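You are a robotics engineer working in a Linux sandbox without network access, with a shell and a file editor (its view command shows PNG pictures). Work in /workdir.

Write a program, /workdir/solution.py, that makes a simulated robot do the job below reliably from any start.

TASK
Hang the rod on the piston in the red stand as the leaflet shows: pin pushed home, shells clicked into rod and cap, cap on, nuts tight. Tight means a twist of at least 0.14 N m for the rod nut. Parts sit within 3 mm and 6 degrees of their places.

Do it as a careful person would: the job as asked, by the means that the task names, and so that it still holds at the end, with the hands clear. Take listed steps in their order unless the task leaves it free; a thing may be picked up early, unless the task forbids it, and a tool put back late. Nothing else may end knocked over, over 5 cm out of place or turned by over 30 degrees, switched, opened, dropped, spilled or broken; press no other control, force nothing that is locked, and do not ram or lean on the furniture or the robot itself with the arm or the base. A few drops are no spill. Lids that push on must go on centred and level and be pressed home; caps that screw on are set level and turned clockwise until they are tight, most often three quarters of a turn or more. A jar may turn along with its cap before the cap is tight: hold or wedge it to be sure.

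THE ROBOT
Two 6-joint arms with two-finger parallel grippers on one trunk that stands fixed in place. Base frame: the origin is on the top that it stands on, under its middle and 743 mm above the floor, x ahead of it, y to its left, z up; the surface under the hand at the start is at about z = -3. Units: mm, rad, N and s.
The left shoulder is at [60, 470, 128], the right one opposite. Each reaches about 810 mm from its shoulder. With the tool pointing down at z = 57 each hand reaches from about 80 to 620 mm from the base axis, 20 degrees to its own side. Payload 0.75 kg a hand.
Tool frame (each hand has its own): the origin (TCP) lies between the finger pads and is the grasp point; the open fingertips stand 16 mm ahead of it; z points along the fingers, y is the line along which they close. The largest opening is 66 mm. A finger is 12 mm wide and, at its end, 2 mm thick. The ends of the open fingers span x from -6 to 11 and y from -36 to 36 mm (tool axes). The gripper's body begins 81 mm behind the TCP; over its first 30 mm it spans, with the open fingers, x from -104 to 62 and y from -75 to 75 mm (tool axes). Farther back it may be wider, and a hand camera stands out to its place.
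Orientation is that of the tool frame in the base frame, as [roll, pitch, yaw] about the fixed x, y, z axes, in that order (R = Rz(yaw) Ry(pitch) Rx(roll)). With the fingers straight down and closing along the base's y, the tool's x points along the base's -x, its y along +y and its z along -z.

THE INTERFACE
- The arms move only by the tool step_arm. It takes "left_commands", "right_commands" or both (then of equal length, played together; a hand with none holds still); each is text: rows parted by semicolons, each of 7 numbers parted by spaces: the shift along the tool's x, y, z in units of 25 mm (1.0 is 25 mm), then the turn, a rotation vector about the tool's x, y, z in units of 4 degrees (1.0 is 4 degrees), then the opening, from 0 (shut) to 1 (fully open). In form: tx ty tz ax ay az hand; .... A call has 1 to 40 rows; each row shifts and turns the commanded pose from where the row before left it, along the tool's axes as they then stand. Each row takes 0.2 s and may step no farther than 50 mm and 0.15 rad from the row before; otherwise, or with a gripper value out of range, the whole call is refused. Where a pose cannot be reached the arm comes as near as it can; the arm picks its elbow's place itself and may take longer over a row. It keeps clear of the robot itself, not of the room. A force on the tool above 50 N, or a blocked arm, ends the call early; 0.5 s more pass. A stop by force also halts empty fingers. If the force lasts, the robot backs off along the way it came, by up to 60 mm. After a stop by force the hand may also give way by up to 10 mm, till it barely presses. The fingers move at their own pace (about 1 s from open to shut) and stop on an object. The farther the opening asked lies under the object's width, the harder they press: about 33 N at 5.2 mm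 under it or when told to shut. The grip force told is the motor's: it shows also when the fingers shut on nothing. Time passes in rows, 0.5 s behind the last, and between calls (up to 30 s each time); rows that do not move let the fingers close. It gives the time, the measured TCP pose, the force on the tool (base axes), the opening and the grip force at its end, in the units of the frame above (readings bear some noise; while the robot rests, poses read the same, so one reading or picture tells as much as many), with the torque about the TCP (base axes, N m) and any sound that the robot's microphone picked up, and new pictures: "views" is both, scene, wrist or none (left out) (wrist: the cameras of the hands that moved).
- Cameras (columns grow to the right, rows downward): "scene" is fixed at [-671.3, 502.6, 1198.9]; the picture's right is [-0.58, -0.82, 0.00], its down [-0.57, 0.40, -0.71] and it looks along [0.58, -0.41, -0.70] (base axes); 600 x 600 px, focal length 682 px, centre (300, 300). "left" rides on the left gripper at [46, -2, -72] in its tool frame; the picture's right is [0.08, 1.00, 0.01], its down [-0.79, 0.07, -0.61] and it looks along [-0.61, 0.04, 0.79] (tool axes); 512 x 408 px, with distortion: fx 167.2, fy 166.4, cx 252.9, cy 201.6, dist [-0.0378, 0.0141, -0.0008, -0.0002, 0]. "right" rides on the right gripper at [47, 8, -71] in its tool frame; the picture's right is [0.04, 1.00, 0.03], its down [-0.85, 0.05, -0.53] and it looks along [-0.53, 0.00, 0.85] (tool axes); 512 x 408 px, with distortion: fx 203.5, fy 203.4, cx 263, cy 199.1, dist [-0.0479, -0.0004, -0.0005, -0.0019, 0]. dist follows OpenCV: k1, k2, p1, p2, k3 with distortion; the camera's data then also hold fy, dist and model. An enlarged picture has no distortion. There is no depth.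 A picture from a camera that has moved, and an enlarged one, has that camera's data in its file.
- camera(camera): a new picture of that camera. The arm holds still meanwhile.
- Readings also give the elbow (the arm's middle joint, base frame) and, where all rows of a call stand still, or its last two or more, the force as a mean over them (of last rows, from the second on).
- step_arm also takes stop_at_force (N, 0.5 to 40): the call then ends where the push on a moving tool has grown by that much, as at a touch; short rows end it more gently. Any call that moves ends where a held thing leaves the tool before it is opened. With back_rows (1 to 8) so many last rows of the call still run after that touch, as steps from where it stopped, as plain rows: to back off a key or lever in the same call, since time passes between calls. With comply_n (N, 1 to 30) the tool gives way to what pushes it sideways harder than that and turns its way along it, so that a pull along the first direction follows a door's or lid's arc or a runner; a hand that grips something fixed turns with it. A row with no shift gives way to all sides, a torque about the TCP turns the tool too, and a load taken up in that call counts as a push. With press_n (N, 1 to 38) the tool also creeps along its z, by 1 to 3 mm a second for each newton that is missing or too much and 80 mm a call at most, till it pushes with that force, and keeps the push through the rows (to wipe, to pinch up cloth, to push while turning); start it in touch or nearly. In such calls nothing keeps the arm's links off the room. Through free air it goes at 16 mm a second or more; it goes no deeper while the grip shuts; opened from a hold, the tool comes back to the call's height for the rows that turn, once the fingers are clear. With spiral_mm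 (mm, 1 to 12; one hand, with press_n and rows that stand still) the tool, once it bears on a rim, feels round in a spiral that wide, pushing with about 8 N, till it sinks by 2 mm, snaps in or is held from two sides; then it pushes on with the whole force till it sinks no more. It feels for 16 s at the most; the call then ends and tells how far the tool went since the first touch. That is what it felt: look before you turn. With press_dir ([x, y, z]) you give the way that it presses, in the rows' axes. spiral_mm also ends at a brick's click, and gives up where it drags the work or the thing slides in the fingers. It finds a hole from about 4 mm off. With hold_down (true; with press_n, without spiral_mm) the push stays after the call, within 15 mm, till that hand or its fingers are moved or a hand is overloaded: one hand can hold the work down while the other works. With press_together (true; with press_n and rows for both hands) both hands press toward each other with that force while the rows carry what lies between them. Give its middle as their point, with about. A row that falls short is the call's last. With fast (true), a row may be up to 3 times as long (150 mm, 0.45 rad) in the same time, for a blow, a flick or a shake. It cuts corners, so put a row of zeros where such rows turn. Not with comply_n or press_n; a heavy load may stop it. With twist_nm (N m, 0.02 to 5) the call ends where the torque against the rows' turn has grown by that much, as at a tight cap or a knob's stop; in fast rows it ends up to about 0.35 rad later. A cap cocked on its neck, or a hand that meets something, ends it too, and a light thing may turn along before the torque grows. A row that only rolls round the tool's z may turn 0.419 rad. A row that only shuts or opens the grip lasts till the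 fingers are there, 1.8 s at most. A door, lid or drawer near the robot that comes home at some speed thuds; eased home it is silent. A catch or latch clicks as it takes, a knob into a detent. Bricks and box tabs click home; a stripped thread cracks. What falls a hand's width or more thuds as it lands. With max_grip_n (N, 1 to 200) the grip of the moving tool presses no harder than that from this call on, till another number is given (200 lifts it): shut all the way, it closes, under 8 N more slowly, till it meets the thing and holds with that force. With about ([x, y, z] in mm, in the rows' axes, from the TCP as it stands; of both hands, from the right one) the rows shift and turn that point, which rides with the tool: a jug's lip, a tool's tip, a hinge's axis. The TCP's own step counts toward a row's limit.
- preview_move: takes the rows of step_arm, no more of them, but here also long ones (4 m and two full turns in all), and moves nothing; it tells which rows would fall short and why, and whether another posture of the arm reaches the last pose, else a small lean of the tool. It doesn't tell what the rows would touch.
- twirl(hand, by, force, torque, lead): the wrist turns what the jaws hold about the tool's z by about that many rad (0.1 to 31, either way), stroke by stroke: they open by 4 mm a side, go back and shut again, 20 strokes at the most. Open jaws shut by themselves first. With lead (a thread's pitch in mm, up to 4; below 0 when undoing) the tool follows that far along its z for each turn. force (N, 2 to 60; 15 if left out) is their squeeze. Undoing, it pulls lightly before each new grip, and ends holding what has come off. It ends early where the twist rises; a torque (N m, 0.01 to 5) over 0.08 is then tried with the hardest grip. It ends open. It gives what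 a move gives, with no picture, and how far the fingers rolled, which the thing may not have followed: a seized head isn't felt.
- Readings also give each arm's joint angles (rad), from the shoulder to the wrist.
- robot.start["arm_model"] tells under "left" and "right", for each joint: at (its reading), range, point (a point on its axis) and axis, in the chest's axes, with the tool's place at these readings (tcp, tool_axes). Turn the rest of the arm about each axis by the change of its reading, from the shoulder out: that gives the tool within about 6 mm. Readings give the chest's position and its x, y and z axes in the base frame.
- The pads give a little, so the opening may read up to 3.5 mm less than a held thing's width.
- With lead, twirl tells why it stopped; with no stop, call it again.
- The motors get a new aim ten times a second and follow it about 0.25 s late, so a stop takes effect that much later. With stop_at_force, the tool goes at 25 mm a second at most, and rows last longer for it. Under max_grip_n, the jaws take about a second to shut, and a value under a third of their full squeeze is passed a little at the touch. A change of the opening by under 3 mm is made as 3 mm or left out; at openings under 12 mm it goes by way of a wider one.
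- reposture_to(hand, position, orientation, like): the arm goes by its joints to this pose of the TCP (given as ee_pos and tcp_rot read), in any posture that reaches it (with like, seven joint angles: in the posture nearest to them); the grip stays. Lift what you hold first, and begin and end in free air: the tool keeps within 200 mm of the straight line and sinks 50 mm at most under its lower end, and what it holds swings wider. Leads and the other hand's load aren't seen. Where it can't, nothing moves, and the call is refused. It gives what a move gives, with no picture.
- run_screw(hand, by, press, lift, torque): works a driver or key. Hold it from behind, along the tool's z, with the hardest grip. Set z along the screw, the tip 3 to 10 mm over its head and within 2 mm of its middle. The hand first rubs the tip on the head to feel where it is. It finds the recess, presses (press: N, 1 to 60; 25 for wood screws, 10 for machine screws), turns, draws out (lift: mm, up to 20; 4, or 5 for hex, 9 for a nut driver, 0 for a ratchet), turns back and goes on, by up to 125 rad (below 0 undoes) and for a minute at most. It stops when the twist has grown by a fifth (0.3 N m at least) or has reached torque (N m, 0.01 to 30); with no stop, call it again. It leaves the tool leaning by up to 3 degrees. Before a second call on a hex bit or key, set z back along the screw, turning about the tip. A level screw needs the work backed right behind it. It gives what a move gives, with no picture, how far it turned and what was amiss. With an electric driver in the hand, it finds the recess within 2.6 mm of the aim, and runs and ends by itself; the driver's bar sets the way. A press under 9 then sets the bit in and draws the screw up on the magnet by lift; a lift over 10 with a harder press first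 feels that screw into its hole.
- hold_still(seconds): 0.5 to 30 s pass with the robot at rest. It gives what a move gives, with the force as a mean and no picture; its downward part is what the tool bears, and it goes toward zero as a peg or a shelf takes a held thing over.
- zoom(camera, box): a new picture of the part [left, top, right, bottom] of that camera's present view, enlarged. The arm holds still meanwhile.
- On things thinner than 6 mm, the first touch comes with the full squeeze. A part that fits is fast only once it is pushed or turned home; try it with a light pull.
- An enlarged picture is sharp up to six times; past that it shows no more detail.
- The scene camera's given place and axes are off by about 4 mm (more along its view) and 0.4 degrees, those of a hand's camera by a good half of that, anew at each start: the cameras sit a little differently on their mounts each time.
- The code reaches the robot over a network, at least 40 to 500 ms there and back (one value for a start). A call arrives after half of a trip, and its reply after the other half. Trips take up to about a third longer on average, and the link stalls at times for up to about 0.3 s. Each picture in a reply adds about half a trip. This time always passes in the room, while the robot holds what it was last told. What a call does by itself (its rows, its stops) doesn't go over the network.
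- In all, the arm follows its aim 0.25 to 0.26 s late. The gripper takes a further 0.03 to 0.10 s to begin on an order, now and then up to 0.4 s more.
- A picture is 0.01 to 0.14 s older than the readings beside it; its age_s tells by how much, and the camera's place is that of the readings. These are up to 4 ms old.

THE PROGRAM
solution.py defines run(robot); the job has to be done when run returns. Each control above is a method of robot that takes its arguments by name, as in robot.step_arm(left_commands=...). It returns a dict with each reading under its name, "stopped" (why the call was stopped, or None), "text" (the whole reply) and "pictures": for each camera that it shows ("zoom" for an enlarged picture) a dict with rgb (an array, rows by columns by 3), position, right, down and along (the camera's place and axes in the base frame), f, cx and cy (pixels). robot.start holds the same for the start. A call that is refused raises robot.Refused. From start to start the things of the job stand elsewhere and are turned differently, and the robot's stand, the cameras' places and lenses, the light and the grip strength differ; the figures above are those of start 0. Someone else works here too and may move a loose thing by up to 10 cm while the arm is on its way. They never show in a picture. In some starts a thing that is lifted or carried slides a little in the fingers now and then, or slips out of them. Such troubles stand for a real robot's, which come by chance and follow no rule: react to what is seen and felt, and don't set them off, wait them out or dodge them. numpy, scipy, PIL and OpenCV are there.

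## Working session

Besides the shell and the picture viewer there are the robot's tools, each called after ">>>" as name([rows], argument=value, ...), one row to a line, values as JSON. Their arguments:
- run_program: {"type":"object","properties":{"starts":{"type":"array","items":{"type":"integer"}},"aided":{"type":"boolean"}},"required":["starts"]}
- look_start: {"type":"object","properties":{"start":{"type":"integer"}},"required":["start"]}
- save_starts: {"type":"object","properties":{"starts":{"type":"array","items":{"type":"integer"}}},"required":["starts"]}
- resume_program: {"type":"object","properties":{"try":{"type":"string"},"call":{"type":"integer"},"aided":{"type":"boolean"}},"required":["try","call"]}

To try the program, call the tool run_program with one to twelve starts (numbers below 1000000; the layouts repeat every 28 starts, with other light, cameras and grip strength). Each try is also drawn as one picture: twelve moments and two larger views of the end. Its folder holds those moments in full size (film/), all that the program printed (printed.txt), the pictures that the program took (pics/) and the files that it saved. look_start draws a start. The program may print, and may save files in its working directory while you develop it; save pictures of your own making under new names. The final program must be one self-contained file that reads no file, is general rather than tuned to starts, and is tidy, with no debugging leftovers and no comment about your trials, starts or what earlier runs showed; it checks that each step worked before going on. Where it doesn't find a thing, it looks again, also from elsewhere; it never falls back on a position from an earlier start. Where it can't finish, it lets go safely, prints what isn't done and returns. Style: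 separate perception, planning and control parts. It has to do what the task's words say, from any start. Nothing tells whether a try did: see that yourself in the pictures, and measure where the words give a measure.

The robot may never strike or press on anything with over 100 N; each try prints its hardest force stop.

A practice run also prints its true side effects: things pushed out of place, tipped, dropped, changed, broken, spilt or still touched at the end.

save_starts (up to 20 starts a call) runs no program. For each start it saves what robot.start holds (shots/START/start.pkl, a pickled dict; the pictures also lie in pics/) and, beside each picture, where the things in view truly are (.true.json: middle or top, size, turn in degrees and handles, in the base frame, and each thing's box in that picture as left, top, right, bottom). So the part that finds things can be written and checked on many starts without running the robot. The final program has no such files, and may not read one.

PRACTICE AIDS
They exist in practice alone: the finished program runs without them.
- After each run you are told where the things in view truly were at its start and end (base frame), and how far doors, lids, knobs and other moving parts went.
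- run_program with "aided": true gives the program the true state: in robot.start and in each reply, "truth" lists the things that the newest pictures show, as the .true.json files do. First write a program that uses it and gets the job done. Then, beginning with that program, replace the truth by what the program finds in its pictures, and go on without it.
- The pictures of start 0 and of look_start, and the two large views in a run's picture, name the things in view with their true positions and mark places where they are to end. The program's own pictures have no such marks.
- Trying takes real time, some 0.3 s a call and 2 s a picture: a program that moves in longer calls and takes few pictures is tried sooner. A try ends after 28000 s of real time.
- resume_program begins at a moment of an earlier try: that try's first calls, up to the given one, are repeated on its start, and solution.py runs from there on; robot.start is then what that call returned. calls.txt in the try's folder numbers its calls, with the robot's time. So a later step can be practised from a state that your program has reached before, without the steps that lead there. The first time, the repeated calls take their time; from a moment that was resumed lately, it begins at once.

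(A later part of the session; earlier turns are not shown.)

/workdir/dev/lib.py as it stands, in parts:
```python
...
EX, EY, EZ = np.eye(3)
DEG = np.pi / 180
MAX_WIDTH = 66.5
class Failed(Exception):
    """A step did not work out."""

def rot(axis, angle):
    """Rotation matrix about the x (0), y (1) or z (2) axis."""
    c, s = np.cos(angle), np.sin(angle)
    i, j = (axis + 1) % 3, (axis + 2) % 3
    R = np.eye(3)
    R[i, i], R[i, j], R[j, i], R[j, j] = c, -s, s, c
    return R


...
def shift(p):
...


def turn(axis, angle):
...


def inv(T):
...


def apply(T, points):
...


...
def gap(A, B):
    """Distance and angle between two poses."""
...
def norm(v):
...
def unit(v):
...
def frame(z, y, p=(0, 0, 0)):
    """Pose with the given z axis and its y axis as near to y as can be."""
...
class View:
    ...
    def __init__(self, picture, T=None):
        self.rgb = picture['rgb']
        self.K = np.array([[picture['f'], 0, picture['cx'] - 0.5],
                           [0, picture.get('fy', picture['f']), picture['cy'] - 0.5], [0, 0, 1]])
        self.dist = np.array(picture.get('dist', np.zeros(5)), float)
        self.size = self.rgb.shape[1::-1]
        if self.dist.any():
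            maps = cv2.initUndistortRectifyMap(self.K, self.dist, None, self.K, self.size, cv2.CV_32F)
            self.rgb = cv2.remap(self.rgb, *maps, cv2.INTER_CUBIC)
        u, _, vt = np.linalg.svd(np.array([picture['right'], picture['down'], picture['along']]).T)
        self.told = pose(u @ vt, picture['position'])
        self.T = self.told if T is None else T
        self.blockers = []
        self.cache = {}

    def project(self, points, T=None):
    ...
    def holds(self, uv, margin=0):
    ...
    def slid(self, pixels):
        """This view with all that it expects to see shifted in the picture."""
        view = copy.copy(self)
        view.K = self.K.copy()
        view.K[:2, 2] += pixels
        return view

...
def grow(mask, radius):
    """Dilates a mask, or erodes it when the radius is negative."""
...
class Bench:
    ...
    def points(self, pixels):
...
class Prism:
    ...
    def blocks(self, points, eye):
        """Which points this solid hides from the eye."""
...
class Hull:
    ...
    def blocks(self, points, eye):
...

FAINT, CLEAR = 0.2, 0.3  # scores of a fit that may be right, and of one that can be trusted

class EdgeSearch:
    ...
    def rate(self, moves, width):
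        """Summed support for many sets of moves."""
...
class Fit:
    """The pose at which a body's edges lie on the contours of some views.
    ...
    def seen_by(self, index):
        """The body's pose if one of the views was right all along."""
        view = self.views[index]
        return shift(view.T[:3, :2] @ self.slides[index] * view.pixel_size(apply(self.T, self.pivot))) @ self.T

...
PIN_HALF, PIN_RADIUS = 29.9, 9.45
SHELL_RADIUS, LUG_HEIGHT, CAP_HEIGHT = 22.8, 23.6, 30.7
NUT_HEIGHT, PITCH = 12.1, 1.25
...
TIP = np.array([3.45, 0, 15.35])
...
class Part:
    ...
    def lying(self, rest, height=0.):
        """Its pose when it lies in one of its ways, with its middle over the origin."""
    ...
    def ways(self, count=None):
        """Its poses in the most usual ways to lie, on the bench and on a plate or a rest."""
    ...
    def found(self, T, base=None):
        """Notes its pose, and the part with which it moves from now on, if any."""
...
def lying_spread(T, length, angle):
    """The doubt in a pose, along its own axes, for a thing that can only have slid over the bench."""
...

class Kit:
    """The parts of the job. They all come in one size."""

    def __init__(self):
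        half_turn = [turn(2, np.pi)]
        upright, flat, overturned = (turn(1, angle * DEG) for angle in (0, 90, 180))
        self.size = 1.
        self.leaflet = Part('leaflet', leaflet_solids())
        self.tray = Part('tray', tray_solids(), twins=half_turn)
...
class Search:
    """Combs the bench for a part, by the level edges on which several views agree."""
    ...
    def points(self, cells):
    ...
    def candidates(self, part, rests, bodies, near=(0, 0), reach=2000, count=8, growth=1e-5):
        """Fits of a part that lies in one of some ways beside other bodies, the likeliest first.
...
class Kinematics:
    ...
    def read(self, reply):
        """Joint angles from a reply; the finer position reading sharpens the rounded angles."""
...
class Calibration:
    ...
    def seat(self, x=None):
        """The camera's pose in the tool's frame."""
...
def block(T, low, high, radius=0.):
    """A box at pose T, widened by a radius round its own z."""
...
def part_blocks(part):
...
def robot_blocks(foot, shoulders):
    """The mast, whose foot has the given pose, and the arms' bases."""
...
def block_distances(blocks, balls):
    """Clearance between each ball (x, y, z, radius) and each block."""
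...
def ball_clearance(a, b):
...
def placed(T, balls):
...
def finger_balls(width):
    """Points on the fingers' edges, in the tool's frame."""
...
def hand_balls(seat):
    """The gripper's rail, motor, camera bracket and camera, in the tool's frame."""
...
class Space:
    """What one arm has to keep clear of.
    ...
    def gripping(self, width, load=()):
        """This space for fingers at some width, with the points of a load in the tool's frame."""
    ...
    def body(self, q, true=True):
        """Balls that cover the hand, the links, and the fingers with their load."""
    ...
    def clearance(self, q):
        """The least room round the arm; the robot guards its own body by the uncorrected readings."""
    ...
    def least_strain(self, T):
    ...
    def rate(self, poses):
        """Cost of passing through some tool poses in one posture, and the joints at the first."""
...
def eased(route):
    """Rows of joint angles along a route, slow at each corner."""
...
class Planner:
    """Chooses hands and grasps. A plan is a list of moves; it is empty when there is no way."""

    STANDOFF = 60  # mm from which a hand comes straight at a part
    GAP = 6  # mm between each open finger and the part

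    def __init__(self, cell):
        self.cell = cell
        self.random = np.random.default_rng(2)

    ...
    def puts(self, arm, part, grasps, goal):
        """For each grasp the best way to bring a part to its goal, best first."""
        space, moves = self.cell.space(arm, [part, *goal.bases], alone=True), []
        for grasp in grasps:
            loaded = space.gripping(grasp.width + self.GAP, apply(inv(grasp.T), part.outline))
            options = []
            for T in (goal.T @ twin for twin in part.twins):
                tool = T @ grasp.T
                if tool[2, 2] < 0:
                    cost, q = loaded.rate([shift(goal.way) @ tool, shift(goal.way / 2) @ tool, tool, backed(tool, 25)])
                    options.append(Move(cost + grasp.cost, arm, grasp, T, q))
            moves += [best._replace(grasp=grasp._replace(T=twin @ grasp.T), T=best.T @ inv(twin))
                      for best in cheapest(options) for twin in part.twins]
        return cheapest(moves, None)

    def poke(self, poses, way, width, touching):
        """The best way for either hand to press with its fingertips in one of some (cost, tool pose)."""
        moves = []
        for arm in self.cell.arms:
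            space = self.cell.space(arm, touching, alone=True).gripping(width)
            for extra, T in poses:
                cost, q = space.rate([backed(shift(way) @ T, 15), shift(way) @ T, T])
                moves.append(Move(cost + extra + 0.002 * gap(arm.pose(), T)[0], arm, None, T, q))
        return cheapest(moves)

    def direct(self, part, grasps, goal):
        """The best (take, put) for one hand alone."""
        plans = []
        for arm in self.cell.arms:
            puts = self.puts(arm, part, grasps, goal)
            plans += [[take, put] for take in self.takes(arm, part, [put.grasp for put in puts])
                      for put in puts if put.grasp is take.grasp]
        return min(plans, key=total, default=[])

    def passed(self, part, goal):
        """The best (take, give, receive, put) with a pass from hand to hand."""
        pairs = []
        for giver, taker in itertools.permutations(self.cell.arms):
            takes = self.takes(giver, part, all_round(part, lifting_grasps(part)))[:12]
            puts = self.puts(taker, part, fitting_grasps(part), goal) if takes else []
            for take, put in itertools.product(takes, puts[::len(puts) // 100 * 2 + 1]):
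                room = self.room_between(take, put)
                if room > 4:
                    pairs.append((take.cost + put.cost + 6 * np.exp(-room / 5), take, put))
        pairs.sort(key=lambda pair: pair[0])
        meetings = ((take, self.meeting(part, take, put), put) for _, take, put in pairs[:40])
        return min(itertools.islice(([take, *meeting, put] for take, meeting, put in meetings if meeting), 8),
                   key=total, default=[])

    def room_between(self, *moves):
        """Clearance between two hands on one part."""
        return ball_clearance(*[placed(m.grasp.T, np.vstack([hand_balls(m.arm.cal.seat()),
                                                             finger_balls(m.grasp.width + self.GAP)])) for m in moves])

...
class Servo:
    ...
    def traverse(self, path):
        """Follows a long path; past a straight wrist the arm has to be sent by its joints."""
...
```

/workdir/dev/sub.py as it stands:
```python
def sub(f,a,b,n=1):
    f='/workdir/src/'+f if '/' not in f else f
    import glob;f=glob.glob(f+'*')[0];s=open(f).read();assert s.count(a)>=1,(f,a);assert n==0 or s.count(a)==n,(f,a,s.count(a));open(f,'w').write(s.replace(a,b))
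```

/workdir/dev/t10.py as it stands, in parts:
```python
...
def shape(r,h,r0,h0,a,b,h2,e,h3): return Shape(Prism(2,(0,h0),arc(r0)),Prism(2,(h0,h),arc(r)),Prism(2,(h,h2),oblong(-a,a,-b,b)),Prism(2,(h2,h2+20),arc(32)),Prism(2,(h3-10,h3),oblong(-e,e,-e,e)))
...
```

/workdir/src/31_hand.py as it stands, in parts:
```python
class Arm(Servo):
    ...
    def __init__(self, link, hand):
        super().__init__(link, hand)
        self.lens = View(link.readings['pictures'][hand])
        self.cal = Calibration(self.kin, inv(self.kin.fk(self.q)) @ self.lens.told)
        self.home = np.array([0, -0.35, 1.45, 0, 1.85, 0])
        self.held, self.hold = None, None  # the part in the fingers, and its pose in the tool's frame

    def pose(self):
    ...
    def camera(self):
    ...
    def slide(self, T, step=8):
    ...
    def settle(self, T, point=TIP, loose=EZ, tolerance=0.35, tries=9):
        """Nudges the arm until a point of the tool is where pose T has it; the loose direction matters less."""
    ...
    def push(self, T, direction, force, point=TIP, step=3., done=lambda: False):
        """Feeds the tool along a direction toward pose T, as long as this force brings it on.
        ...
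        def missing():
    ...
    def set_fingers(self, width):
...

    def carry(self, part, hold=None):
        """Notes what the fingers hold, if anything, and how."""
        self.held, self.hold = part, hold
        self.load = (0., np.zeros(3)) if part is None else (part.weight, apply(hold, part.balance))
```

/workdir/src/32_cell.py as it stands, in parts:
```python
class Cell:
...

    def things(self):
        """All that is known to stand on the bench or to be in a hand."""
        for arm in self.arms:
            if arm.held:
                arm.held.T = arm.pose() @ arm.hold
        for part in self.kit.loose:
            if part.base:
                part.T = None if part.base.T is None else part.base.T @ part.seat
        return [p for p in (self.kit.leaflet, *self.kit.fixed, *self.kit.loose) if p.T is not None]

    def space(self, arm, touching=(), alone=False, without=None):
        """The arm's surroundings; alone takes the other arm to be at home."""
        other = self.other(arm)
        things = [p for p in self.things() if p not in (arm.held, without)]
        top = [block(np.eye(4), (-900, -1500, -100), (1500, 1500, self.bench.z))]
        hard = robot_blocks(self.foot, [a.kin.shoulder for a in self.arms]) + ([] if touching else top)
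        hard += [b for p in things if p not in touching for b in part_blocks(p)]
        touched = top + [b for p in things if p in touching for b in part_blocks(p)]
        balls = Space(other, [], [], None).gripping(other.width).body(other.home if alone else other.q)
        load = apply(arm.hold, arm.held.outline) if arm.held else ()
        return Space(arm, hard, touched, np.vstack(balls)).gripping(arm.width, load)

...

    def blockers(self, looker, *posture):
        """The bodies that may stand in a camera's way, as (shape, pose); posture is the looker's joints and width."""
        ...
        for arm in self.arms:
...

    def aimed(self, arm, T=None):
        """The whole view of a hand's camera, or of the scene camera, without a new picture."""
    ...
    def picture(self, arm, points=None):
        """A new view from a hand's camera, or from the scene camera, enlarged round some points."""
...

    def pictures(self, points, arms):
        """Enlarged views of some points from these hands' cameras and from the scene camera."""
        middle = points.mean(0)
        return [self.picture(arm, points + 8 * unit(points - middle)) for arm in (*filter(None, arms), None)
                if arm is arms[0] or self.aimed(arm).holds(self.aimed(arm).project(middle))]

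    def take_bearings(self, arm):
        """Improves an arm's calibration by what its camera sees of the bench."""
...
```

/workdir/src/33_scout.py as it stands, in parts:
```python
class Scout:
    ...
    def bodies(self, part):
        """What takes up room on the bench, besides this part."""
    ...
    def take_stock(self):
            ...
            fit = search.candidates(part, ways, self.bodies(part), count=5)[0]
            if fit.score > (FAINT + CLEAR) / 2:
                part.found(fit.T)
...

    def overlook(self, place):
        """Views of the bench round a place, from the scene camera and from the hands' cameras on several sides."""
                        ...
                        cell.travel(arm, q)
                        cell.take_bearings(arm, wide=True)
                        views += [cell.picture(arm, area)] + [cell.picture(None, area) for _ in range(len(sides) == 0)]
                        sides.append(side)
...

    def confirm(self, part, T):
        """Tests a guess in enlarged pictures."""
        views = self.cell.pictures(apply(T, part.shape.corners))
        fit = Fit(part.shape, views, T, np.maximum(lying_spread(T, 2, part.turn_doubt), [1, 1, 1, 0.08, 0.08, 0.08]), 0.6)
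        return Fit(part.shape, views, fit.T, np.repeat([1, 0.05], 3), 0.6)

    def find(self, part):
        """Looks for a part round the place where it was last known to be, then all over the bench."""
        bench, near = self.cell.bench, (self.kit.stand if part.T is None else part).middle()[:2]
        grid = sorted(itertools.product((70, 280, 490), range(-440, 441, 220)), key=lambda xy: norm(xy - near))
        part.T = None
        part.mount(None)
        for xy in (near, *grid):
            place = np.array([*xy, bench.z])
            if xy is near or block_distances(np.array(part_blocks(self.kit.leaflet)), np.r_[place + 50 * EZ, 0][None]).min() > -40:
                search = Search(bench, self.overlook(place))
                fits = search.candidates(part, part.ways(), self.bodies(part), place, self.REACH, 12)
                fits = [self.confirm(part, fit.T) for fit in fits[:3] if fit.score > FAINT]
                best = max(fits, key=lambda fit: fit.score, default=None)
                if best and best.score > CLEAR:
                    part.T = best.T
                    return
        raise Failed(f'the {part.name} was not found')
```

```bash
cd /workdir && cat > src/23_grasps.py <<'E'
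Grasp = namedtuple('Grasp', 'T width cost')  # the tool's pose in the part's frame


def pinches(part, point, approach, closing, width, cost=0.):
    """The two grasps that put the fingertips at a point of a part, given for size 1."""
    return [Grasp(frame(approach, side * closing, np.array(point) * part.size) @ shift(-TIP), width * part.size, cost)
            for side in (1, -1)]


def all_round(part, grasps):
    """The grasps, on every side on which the part is the same."""
    return [grasp._replace(T=twin @ grasp.T) for grasp in grasps for twin in part.twins]


def leaning(axis, degrees):
    """Straight down, but turned about an axis."""
    return rot(axis, degrees * DEG) @ -EZ


def fitting_grasps(part):
    """Grasps with which a part can be put in its place."""
    if part.name == 'rod':
        groups = [pinches(part, (0, 0, 94), leaning(0, lean), EX, 20.8, lean / 40) for lean in (0, 15, 30)]
    elif part.name == 'pin':
        groups = [pinches(part, 4 * leaning(1, -lean) - 9 * EX, leaning(1, -lean), EY, 2 * PIN_RADIUS, lean / 60)
                  for lean in (0, 10, 20, 30)]
    elif part.name == 'shell':
        groups = [pinches(part, 22.2 * leaning(0, lean), leaning(0, lean), EX, 19, lean / 10) for lean in (0, 15, 30)]
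    elif part.name == 'cap':
        groups = [pinches(part, -24 * EZ, -leaning(0, lean), EX, 20.9, lean / 30) for lean in (0, 20)]
    else:
        groups = [pinches(part, 5.2 * EZ, leaning(0, lean), EX, 12.3, lean / 3) for lean in (0, 6, 12)]
    return sum(groups, [])


def lifting_grasps(part):
    """Further grasps, good for passing a part to the other hand or for putting it down anew."""
    if part.name == 'rod':
        groups = [pinches(part, (-3, 0, 72), leaning(1, 90 + lean), EY, 25.7, abs(lean) / 30) for lean in (0, 20, -15)]
    elif part.name == 'pin':
        groups = [pinches(part, 4 * leaning(1, lean) + 9 * EX, leaning(1, lean), EY, 2 * PIN_RADIUS, cost)
                  for lean, cost in ((15, 0), (30, 0), (45, 1))]
    elif part.name == 'shell':
        groups = [pinches(part, (x, 0, z), leaning(1, lean), EY, 2 * SHELL_RADIUS, 1.)
                  for lean, x, z in ((0, 0, -7), (45, -3.5, -6), (90, -6, -3), (135, -2, -5.5))]
        groups += [pinches(part, (-2, 0, -21.75), -EX, EZ, 2.6, 2.)]
    elif part.name == 'cap':
        groups = [pinches(part, (0, 27, -17), leaning(0, lean), EX, 20.7, abs(lean) / 60) for lean in (0, -20, -40, 20)]
        groups += [pinches(part, (-5, 30 * side, -11.8), -EX, EZ, LUG_HEIGHT, 1.) for side in (1, -1)]
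    else:
        groups = [pinches(part, 6.5 * EZ + 2.5 * leaning(1, lean), leaning(1, lean), EY, 14.6, 2.) for lean in (45, 90, 135)]
        groups += [pinches(part, 4.5 * EZ, leaning(0, lean), EX, 12.3, lean / 30) for lean in (25, 45)]
    return sum(groups, [])


def backed(T, distance):
    """A tool pose drawn back along the fingers."""
    return T @ shift(-distance * EZ)


def raised(T, height):
    return shift(height * EZ) @ T


def screwed(T, angle):
    """A nut's pose after a clockwise turn on its thread."""
    return T @ pose(rot(2, -angle), -angle / (2 * np.pi) * PITCH * EZ)
E
cat > src/24_planner.py <<'E'
Goal = namedtuple('Goal', 'path bases')  # the poses that a part passes on its way in, and what it may touch
Move = namedtuple('Move', 'cost arm grasp path q')  # path: the part's poses; q: the joints where the move begins


def cheapest(moves, count=1):
    return sorted((move for move in moves if move.q is not None), key=lambda move: move.cost)[:count]


def total(moves):
    return sum(move.cost for move in moves) if moves else np.inf


def from_above(T, height, bases=()):
    return Goal([raised(T, height), raised(T, height / 2), T], list(bases))


class Planner:
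    """Chooses hands and grasps. A plan is a list of moves; it is empty when there is no way."""

    STANDOFF = 60  # mm from which a hand comes straight at a part
    GAP = 6  # mm between each open finger and the part
    FAIR = 14  # the cost of a plan that needs no alternative

    def __init__(self, cell):
        self.cell = cell
        self.random = np.random.default_rng(2)

    @staticmethod
    def lowest(tool, grasp):
        """The height of the fingers' lowest point."""
        return placed(tool, finger_balls(grasp.width))[:, 2].min()

    def takes(self, arm, part, grasps):
        """The ways to pick a part up, best first. A part that is in a hand already stays as it is."""
        if self.cell.holder(part):
            return [Move(0., arm, grasp, [], arm.q) for grasp in grasps
                    if arm.held is part and np.allclose(grasp.T, arm.grasp.T)]
        space, moves = self.cell.space(arm, [part], alone=True), []
        floor = apply(part.T, part.shape.edges[:, 0])[:, 2].min()
        for grasp in grasps:
            T = part.T @ grasp.T
            if T[2, 2] < -0.5 and self.lowest(T, grasp) > floor - 1:
                poses = [backed(T, self.STANDOFF), backed(T, 15), T, raised(T, self.STANDOFF)]
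                cost, q = space.gripping(grasp.width + 2 * self.GAP).rate(poses)
                moves.append(Move(cost + grasp.cost + 3 * abs(T[2, 1]), arm, grasp, [part.T], q))
        return cheapest(moves, None)

    def puts(self, arm, part, grasps, goal):
        """For each grasp the best way to bring a part to its goal, best first."""
        space, moves = self.cell.space(arm, goal.bases, alone=True, without=part), []
        for grasp in grasps:
            loaded = space.gripping(grasp.width + self.GAP, apply(inv(grasp.T), part.outline))
            options = []
            for path in (np.array(goal.path) @ twin for twin in part.twins):
                tools = list(path @ grasp.T)
                if tools[-1][2, 2] < 0 and self.lowest(tools[-1], grasp) > self.cell.bench.z - 1:
                    cost, q = loaded.rate(tools + [backed(tools[-1], 25)])
                    options.append(Move(cost + grasp.cost, arm, grasp, path, q))
            moves += [best._replace(grasp=grasp._replace(T=twin @ grasp.T), path=best.path @ inv(twin))
                      for best in cheapest(options) for twin in part.twins]
        return cheapest(moves, None)

    def poke(self, poses, way, width, touching):
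        """The best way for either hand to press with its fingertips in one of some (cost, tool pose)."""
        moves = []
        for arm in self.cell.arms:
            space = self.cell.space(arm, touching, alone=True).gripping(width)
            for extra, T in poses:
                path = [shift(way) @ T, T]
                cost, q = space.rate([backed(path[0], 15), *path])
                moves.append(Move(cost + extra + 0.002 * gap(arm.pose(), T)[0], arm, None, path, q))
        return cheapest(moves)

    def stroke(self, arms, nut, touching):
        """The grip from which one of some hands can turn a nut farthest."""
        moves = []
        for arm, grasp in itertools.product(arms, fitting_grasps(nut)):
            space = self.cell.space(arm, touching, alone=True).gripping(grasp.width)
            path = [nut.T @ turn(2, -angle * DEG) for angle in range(0, 720, 15)]
            rated = [space.rate([raised(T, 18) @ grasp.T, T @ grasp.T]) for T in path[:24]] * 2
            for first in (i for i in range(0, 24, 4) if rated[i][1] is not None):
                last = first
                while last < first + 20 and rated[last + 1][0] < self.FAIR and norm(rated[last + 1][1] - rated[last][1]) < 0.8:
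                    last += 1
                cost = np.mean([cost for cost, _ in rated[first:last + 1]]) + rated[first][0] + 60 / (last - first + 0.1)
                moves.append(Move(cost + grasp.cost, arm, grasp, path[first:last + 1], rated[first][1]))
        return cheapest(moves)

    def delivery(self, part, goal, grasps=None):
        """The best way to bring a part to its goal, with one hand if that is good enough."""
        grasps = grasps or fitting_grasps(part)
        plan = self.direct(part, grasps, goal)
        if total(plan) < self.FAIR or part.name in ('shell', 'nut'):
            return plan
        return min(plan, self.passed(part, grasps, goal), key=total)

    def direct(self, part, grasps, goal):
        """The best (take, put) for one hand alone."""
        plans = []
        for arm in self.cell.arms:
            puts = self.puts(arm, part, grasps, goal)
            plans += [[take, put] for take in self.takes(arm, part, [put.grasp for put in puts])
                      for put in puts if put.grasp is take.grasp]
        return min(plans, key=total, default=[])

    def passed(self, part, grasps, goal):
        """The best (take, give, receive, put) with a pass from hand to hand."""
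        pairs = []
        for giver, taker in itertools.permutations(self.cell.arms):
            takes = self.takes(giver, part, [giver.grasp] if giver.held else all_round(part, lifting_grasps(part)))[:12]
            puts = self.puts(taker, part, grasps, goal) if takes else []
            for take, put in itertools.product(takes, puts[::len(puts) // 100 * 2 + 1]):
                room = self.room_between(take, put)
                if room > 4:
                    pairs.append((take.cost + put.cost + 6 * np.exp(-room / 5), take, put))
        pairs.sort(key=lambda pair: pair[0])
        meetings = ((take, self.meeting(part, take, put), put) for _, take, put in pairs[:40])
        return min(itertools.islice(([take, *meeting, put] for take, meeting, put in meetings if meeting), 8),
                   key=total, default=[])

    def room_between(self, *moves):
        """Clearance between two hands on one part."""
        return ball_clearance(*[placed(m.grasp.T, np.vstack([hand_balls(m.arm.cal.seat()),
                                                             finger_balls(m.grasp.width + self.GAP)])) for m in moves])

    def meeting(self, part, give, receive):
        """Where two hands with their grasps on a part can best meet, low over the bare bench: (give, receive)."""
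        spaces = [self.cell.space(m.arm, alone=True, without=part).gripping(
            m.grasp.width + 2 * self.GAP, apply(inv(m.grasp.T), part.outline)) for m in (give, receive)]
        directions = [m.grasp.T[:3, 2] for m in (give, receive)]
        places = self.random.uniform((120, -200, 110), (450, 200, 330), (300, 3))
        options = []
        for place, room in zip(places, self.cell.room(places, part)):
            wanted = [unit(unit(place - m.arm.kin.shoulder) - 0.8 * EZ + 0.5 * self.random.standard_normal(3))
                      for m in (give, receive)]
            spin = self.random.standard_normal(3)
            T = pose(Rotation.align_vectors([*wanted, spin], [*directions, EX], [1, 1, 0.05])[0].as_matrix(), place)
            T = T @ shift(-part.shape.middle)
            options.append((sum(s.least_strain(T @ m.grasp.T) for s, m in zip(spaces, (give, receive)))
                            + place[2] / 200 + np.interp(room, [0, 60], [1, 0]), T))
        for cost, T in sorted(options, key=lambda option: option[0])[:40]:
            rated = [s.rate([backed(T @ m.grasp.T, d) for d in order])
                     for s, m, order in zip(spaces, (give, receive), ((0, self.STANDOFF), (self.STANDOFF, 0)))]
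            if all(q is not None and s.clearance(q) > 25 for s, (_, q) in zip(spaces, rated)):
                links = [s.body(q)[1] for s, (_, q) in zip(spaces, rated)]
                if ball_clearance(*links) > 60:
                    return [m._replace(cost=cost / 2, path=[T], q=q) for m, (_, q) in zip((give, receive), rated)]
        return []

    def detour(self, part, cost_onward):
        """The best way to put a part down on the bare bench, so that the job can go on from there.

        A part that cannot be put on its usual side at once is put on the next one. Returns (cost, plan).
        """
        grasps, options = fitting_grasps(part) + lifting_grasps(part), []
        places = self.random.uniform((60, -380, 0), (480, 380, 0), (400, 3)) + self.cell.bench.z * EZ
        places = places[self.cell.room(places, part) > part.extent / 2 + 15][:40]
        for rest, place in itertools.product(part.rests[:2], places):
            if len(options) >= 4 or (options and rest is not part.rests[0]):
                break
            T = pose(rot(2, self.random.uniform(-np.pi, np.pi)), place) @ part.lying(rest)
            plan = self.delivery(part, from_above(T, 40), grasps)
            if plan:
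                with self.cell.supposing(part, T):
                    cost = max(total(plan), cost_onward() if rest is part.rests[0] else 2 * self.FAIR)
                options += [(cost, plan)] if np.isfinite(cost) else []
        return min(options, key=lambda option: option[0], default=(np.inf, []))
E
cd dev && cat > /tmp/p.py <<'E'
from sub import sub
sub('10','''        self.blockers = []
''','''        self.blockers, self.offset = [], np.zeros(2)
''')
sub('10','''        view.K = self.K.copy()
''','''        view.K, view.offset = self.K.copy(), self.offset + pixels
''')
sub('12','@ self.slides[index] * view','@ view.offset * view')
sub('13','''class Kit:''','''def measure(part, views, T, spread, slack, pivot=None):
    """Fits a part near pose T, or farther off if that suits it clearly better. A part that does not show is lost."""
    fit = Fit(part.shape, views, T, spread, slack, pivot)
    for factor in (2, 4):
        if fit.score < SURE:
            wider = Fit(part.shape, views, T, factor * np.array(spread), slack, pivot)
            wider = Fit(part.shape, views, wider.T, spread, slack, pivot)
            fit = wider if wider.score > fit.score + 0.03 else fit
    if fit.score < CLEAR:
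        part.lost = True
        raise Failed(f'the {part.name} is not where it should be')
    return fit


class Kit:''')
sub('12','FAINT, CLEAR = 0.2, 0.3  # scores of a fit that may be right, and of one that can be trusted','FAINT, CLEAR, SURE = 0.2, 0.26, 0.45  # scores of a fit that may be right, can be used, and leaves no doubt')
sub('33','(FAINT + CLEAR) / 2','CLEAR')
sub('32','''    def things(self):''','''    def holder(self, part):
        return next((arm for arm in self.arms if arm.held is part), None)

    @contextlib.contextmanager
    def supposing(self, part, T):
        """Takes a part to lie at pose T, and the hands to be empty, while a plan is made."""
        before = part.T, part.base, [arm.held for arm in self.arms]
        part.T, part.base, (self.arms[0].held, self.arms[1].held) = T, None, (None, None)
        try:
            yield
        finally:
            part.T, part.base, (self.arms[0].held, self.arms[1].held) = before

    def things(self):''')
s=open('/workdir/src/32_cell.py').read()
a=s.index('    def space(');b=s.index('    def blockers')
s=s[:a]+'''    def blocks(self, apart):
        """Blocks for the robot's body and for all things, apart from some and from what sits on those."""
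        things = [p for p in self.things() if p not in apart and not (p.base and p.base in apart)]
        return robot_blocks(self.foot, [arm.kin.shoulder for arm in self.arms]) + sum(map(part_blocks, things), [])

    def room(self, places, part):
        """How far the bench is free round the spots under some places, for a part to lie there."""
        free = cv2.distanceTransform(grow(grow(self.bench.bare, 12), -12).astype(np.uint8), cv2.DIST_L2, 5)
        column, row = (places[:, :2] - self.bench.CORNER).astype(int).T
        balls = np.array([(x, y, self.bench.z + 10, 0) for x, y, _ in places])
        return np.minimum(free[row, column], block_distances(np.array(self.blocks([part])), balls).min(1))

    def space(self, arm, touching=None, alone=False, without=None):
        """The arm's surroundings; alone takes the other arm to be at home.

        Given things that they are touching, the fingers may come up to these and to the bench.
        """
        other = self.other(arm)
        top = [block(np.eye(4), (-900, -1500, -100), (1500, 1500, self.bench.z))]
        hard = self.blocks([arm.held, without, *(touching or [])]) + (top if touching is None else [])
        balls = Space(other, [], [], None).gripping(other.width).body(other.home if alone else other.q)
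        load = apply(arm.hold, arm.held.outline) if arm.held else ()
        return Space(arm, hard, sum(map(part_blocks, touching or []), top), np.vstack(balls)).gripping(arm.width, load)

    def travel(self, arm, q):
        """Takes an arm to some joint readings; an empty arm that is in the way goes home first."""
        other, space, route = self.other(arm), self.space(arm), None
        if norm(q - arm.q) < 0.01:
            return
        if not other.held and norm(other.q - other.home) > 0.1 and q is not arm.home:
            if ball_clearance(np.vstack(space.body(q)), space.balls) > 70:
                with contextlib.suppress(Failed):
                    route = space.route(arm.q, q)
            if route is None:
                self.travel(other, other.home)
        arm.trail = []
        arm.traverse(eased(route or self.space(arm).route(arm.q, q)))

'''+s[b:]
open('/workdir/src/32_cell.py','w').write(s)
sub('32','''    def pictures(self, points, arms):
        """Enlarged views of some points from these hands' cameras and from the scene camera."""
        middle = points.mean(0)
        return [self.picture(arm, points + 8 * unit(points - middle)) for arm in (*filter(None, arms), None)
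                if arm is arms[0] or self.aimed(arm).holds(self.aimed(arm).project(middle))]
''','''    def sees(self, arm, point):
        """Whether a point lies near enough in front of a hand's camera."""
        view = self.aimed(arm)
        return view.holds(view.project(point)) and norm(view.T[:3, 3] - point) < 420

    def pictures(self, points, first=None):
        """Enlarged views of some points from all cameras that face them, beginning with one hand's."""
        middle = points.mean(0)
        arms = [arm for arm in sorted(self.arms, key=lambda arm: arm is not first) if arm is first or self.sees(arm, middle)]
        return [self.picture(arm, points + 8 * unit(points - middle)) for arm in (*arms, None)]
''')
sub('31','''        self.held, self.hold = None, None  # the part in the fingers, and its pose in the tool's frame
''','''        self.held, self.grasp, self.hold = None, None, None  # hold: the held part's pose in the tool's frame
        self.trail = []  # the poses through which the held part can be drawn back
''')
s=open('/workdir/src/31_hand.py').read()
a=s.index('    def carry(')
s=s[:a]+'''    def carry(self, part, T=None):
        """Notes that the fingers hold a part that has pose T, or nothing."""
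        self.held, self.hold = part, part and inv(self.pose()) @ T
        self.load = (part.weight, apply(self.hold, part.balance)) if part else (0., np.zeros(3))

    def feels(self, grasp):
        """Whether the shut fingers stand as far apart as a grasp needs."""
        return max(grasp.width - 3.5, 0.3 * grasp.width) < self.width < grasp.width + 0.6

    def hover(self, T, nose, direction):
        """Moves the held part to pose T, most exactly at its nose and across a direction."""
        self.trail.append(self.pose())
        self.slide(T @ inv(self.hold), 5)
        self.settle(T @ inv(self.hold), apply(self.hold, nose), direction)

    def feed(self, T, nose, direction, force):
        """Pushes the held part toward pose T. Returns how many mm are missing."""
        self.trail.append(self.pose())
        return self.push(T @ inv(self.hold), direction, force, apply(self.hold, nose))
'''
open('/workdir/src/31_hand.py','w').write(s)
s=open('/workdir/src/33_scout.py').read()
a=s.index('    def confirm(')
s=s[:a]+'''    def confirm(self, part, T):
        """Tests a guess in enlarged pictures."""
        views = self.cell.pictures(apply(T, part.shape.corners))
        fit = Fit(part.shape, views, T, np.maximum(lying_spread(T, 2, 6 / part.extent), np.repeat([1, 0.08], 3)), 0.6)
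        return Fit(part.shape, views, fit.T, np.repeat([1, 0.05], 3), 0.6)

    def places(self, near):
        """Spots on the bench to look at: a given one, then all others, the nearest first."""
        grid = np.array([(x, y, self.cell.bench.z) for x in (70, 280, 490) for y in range(-440, 441, 220)])
        in_leaflet = -block_distances(np.array(part_blocks(self.kit.leaflet)), np.pad(grid + 50 * EZ, ((0, 0), (0, 1))))
        return [np.r_[near[:2], self.cell.bench.z], *sorted(grid[in_leaflet.max(1) < 40], key=lambda p: norm(p - near))]

    def make_sure(self, part, *hints):
        """Looks for a part if it is lost: where it was, at some poses that it may have taken, and all over the bench."""
        if not part.lost:
            return
        near = (self.kit.stand if part.T is None else part).middle()
        guesses = [] if part.T is None else [T for T in (part.T, *hints) if norm(apply(T, part.shape.middle) - near) < 100]
        part.T, part.base = None, None
        for place in self.places(near):
            search = Search(self.cell.bench, self.overlook(place))
            fits = search.candidates(part, part.ways(), self.bodies(part), place, self.REACH, 12)
            fits = [self.confirm(part, T) for T in guesses + [fit.T for fit in fits[:3] if fit.score > FAINT]]
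            best, guesses = max(fits, key=lambda fit: fit.score, default=None), []
            if best and best.score > (CLEAR + SURE) / 2:
                return part.found(best.T)
        raise Failed(f'the {part.name} was not found')
'''
s=s.replace('''                        cell.take_bearings(arm, wide=True)
''','''                        if not arm.held:
                            arm.set_fingers(MAX_WIDTH)
                        cell.take_bearings(arm)
''')
open('/workdir/src/33_scout.py','w').write(s)
sub('00','''def rot(axis''','''def require(condition, complaint):
    if not condition:
        raise Failed(complaint)


def rot(axis''')
E
PYTHONPATH=. python3 /tmp/p.py; cat /tmp/a.txt /tmp/b.txt
```

```text
33 34s k+0.003 leaf 10/-0.01 st 2 sh53 sh47 nu34(6mm) nu35
35 33s k+0.006 leaf 4/-0.01 st 0 sh52 sh37 nu38 nu36
10 33s k+0.004 leaf 6/-0.01 st 1 sh46 sh44 nu40 nu31
28 34s k+0.004 leaf 7/-0.01 st 1 sh40 sh38 nu42 nu29
```

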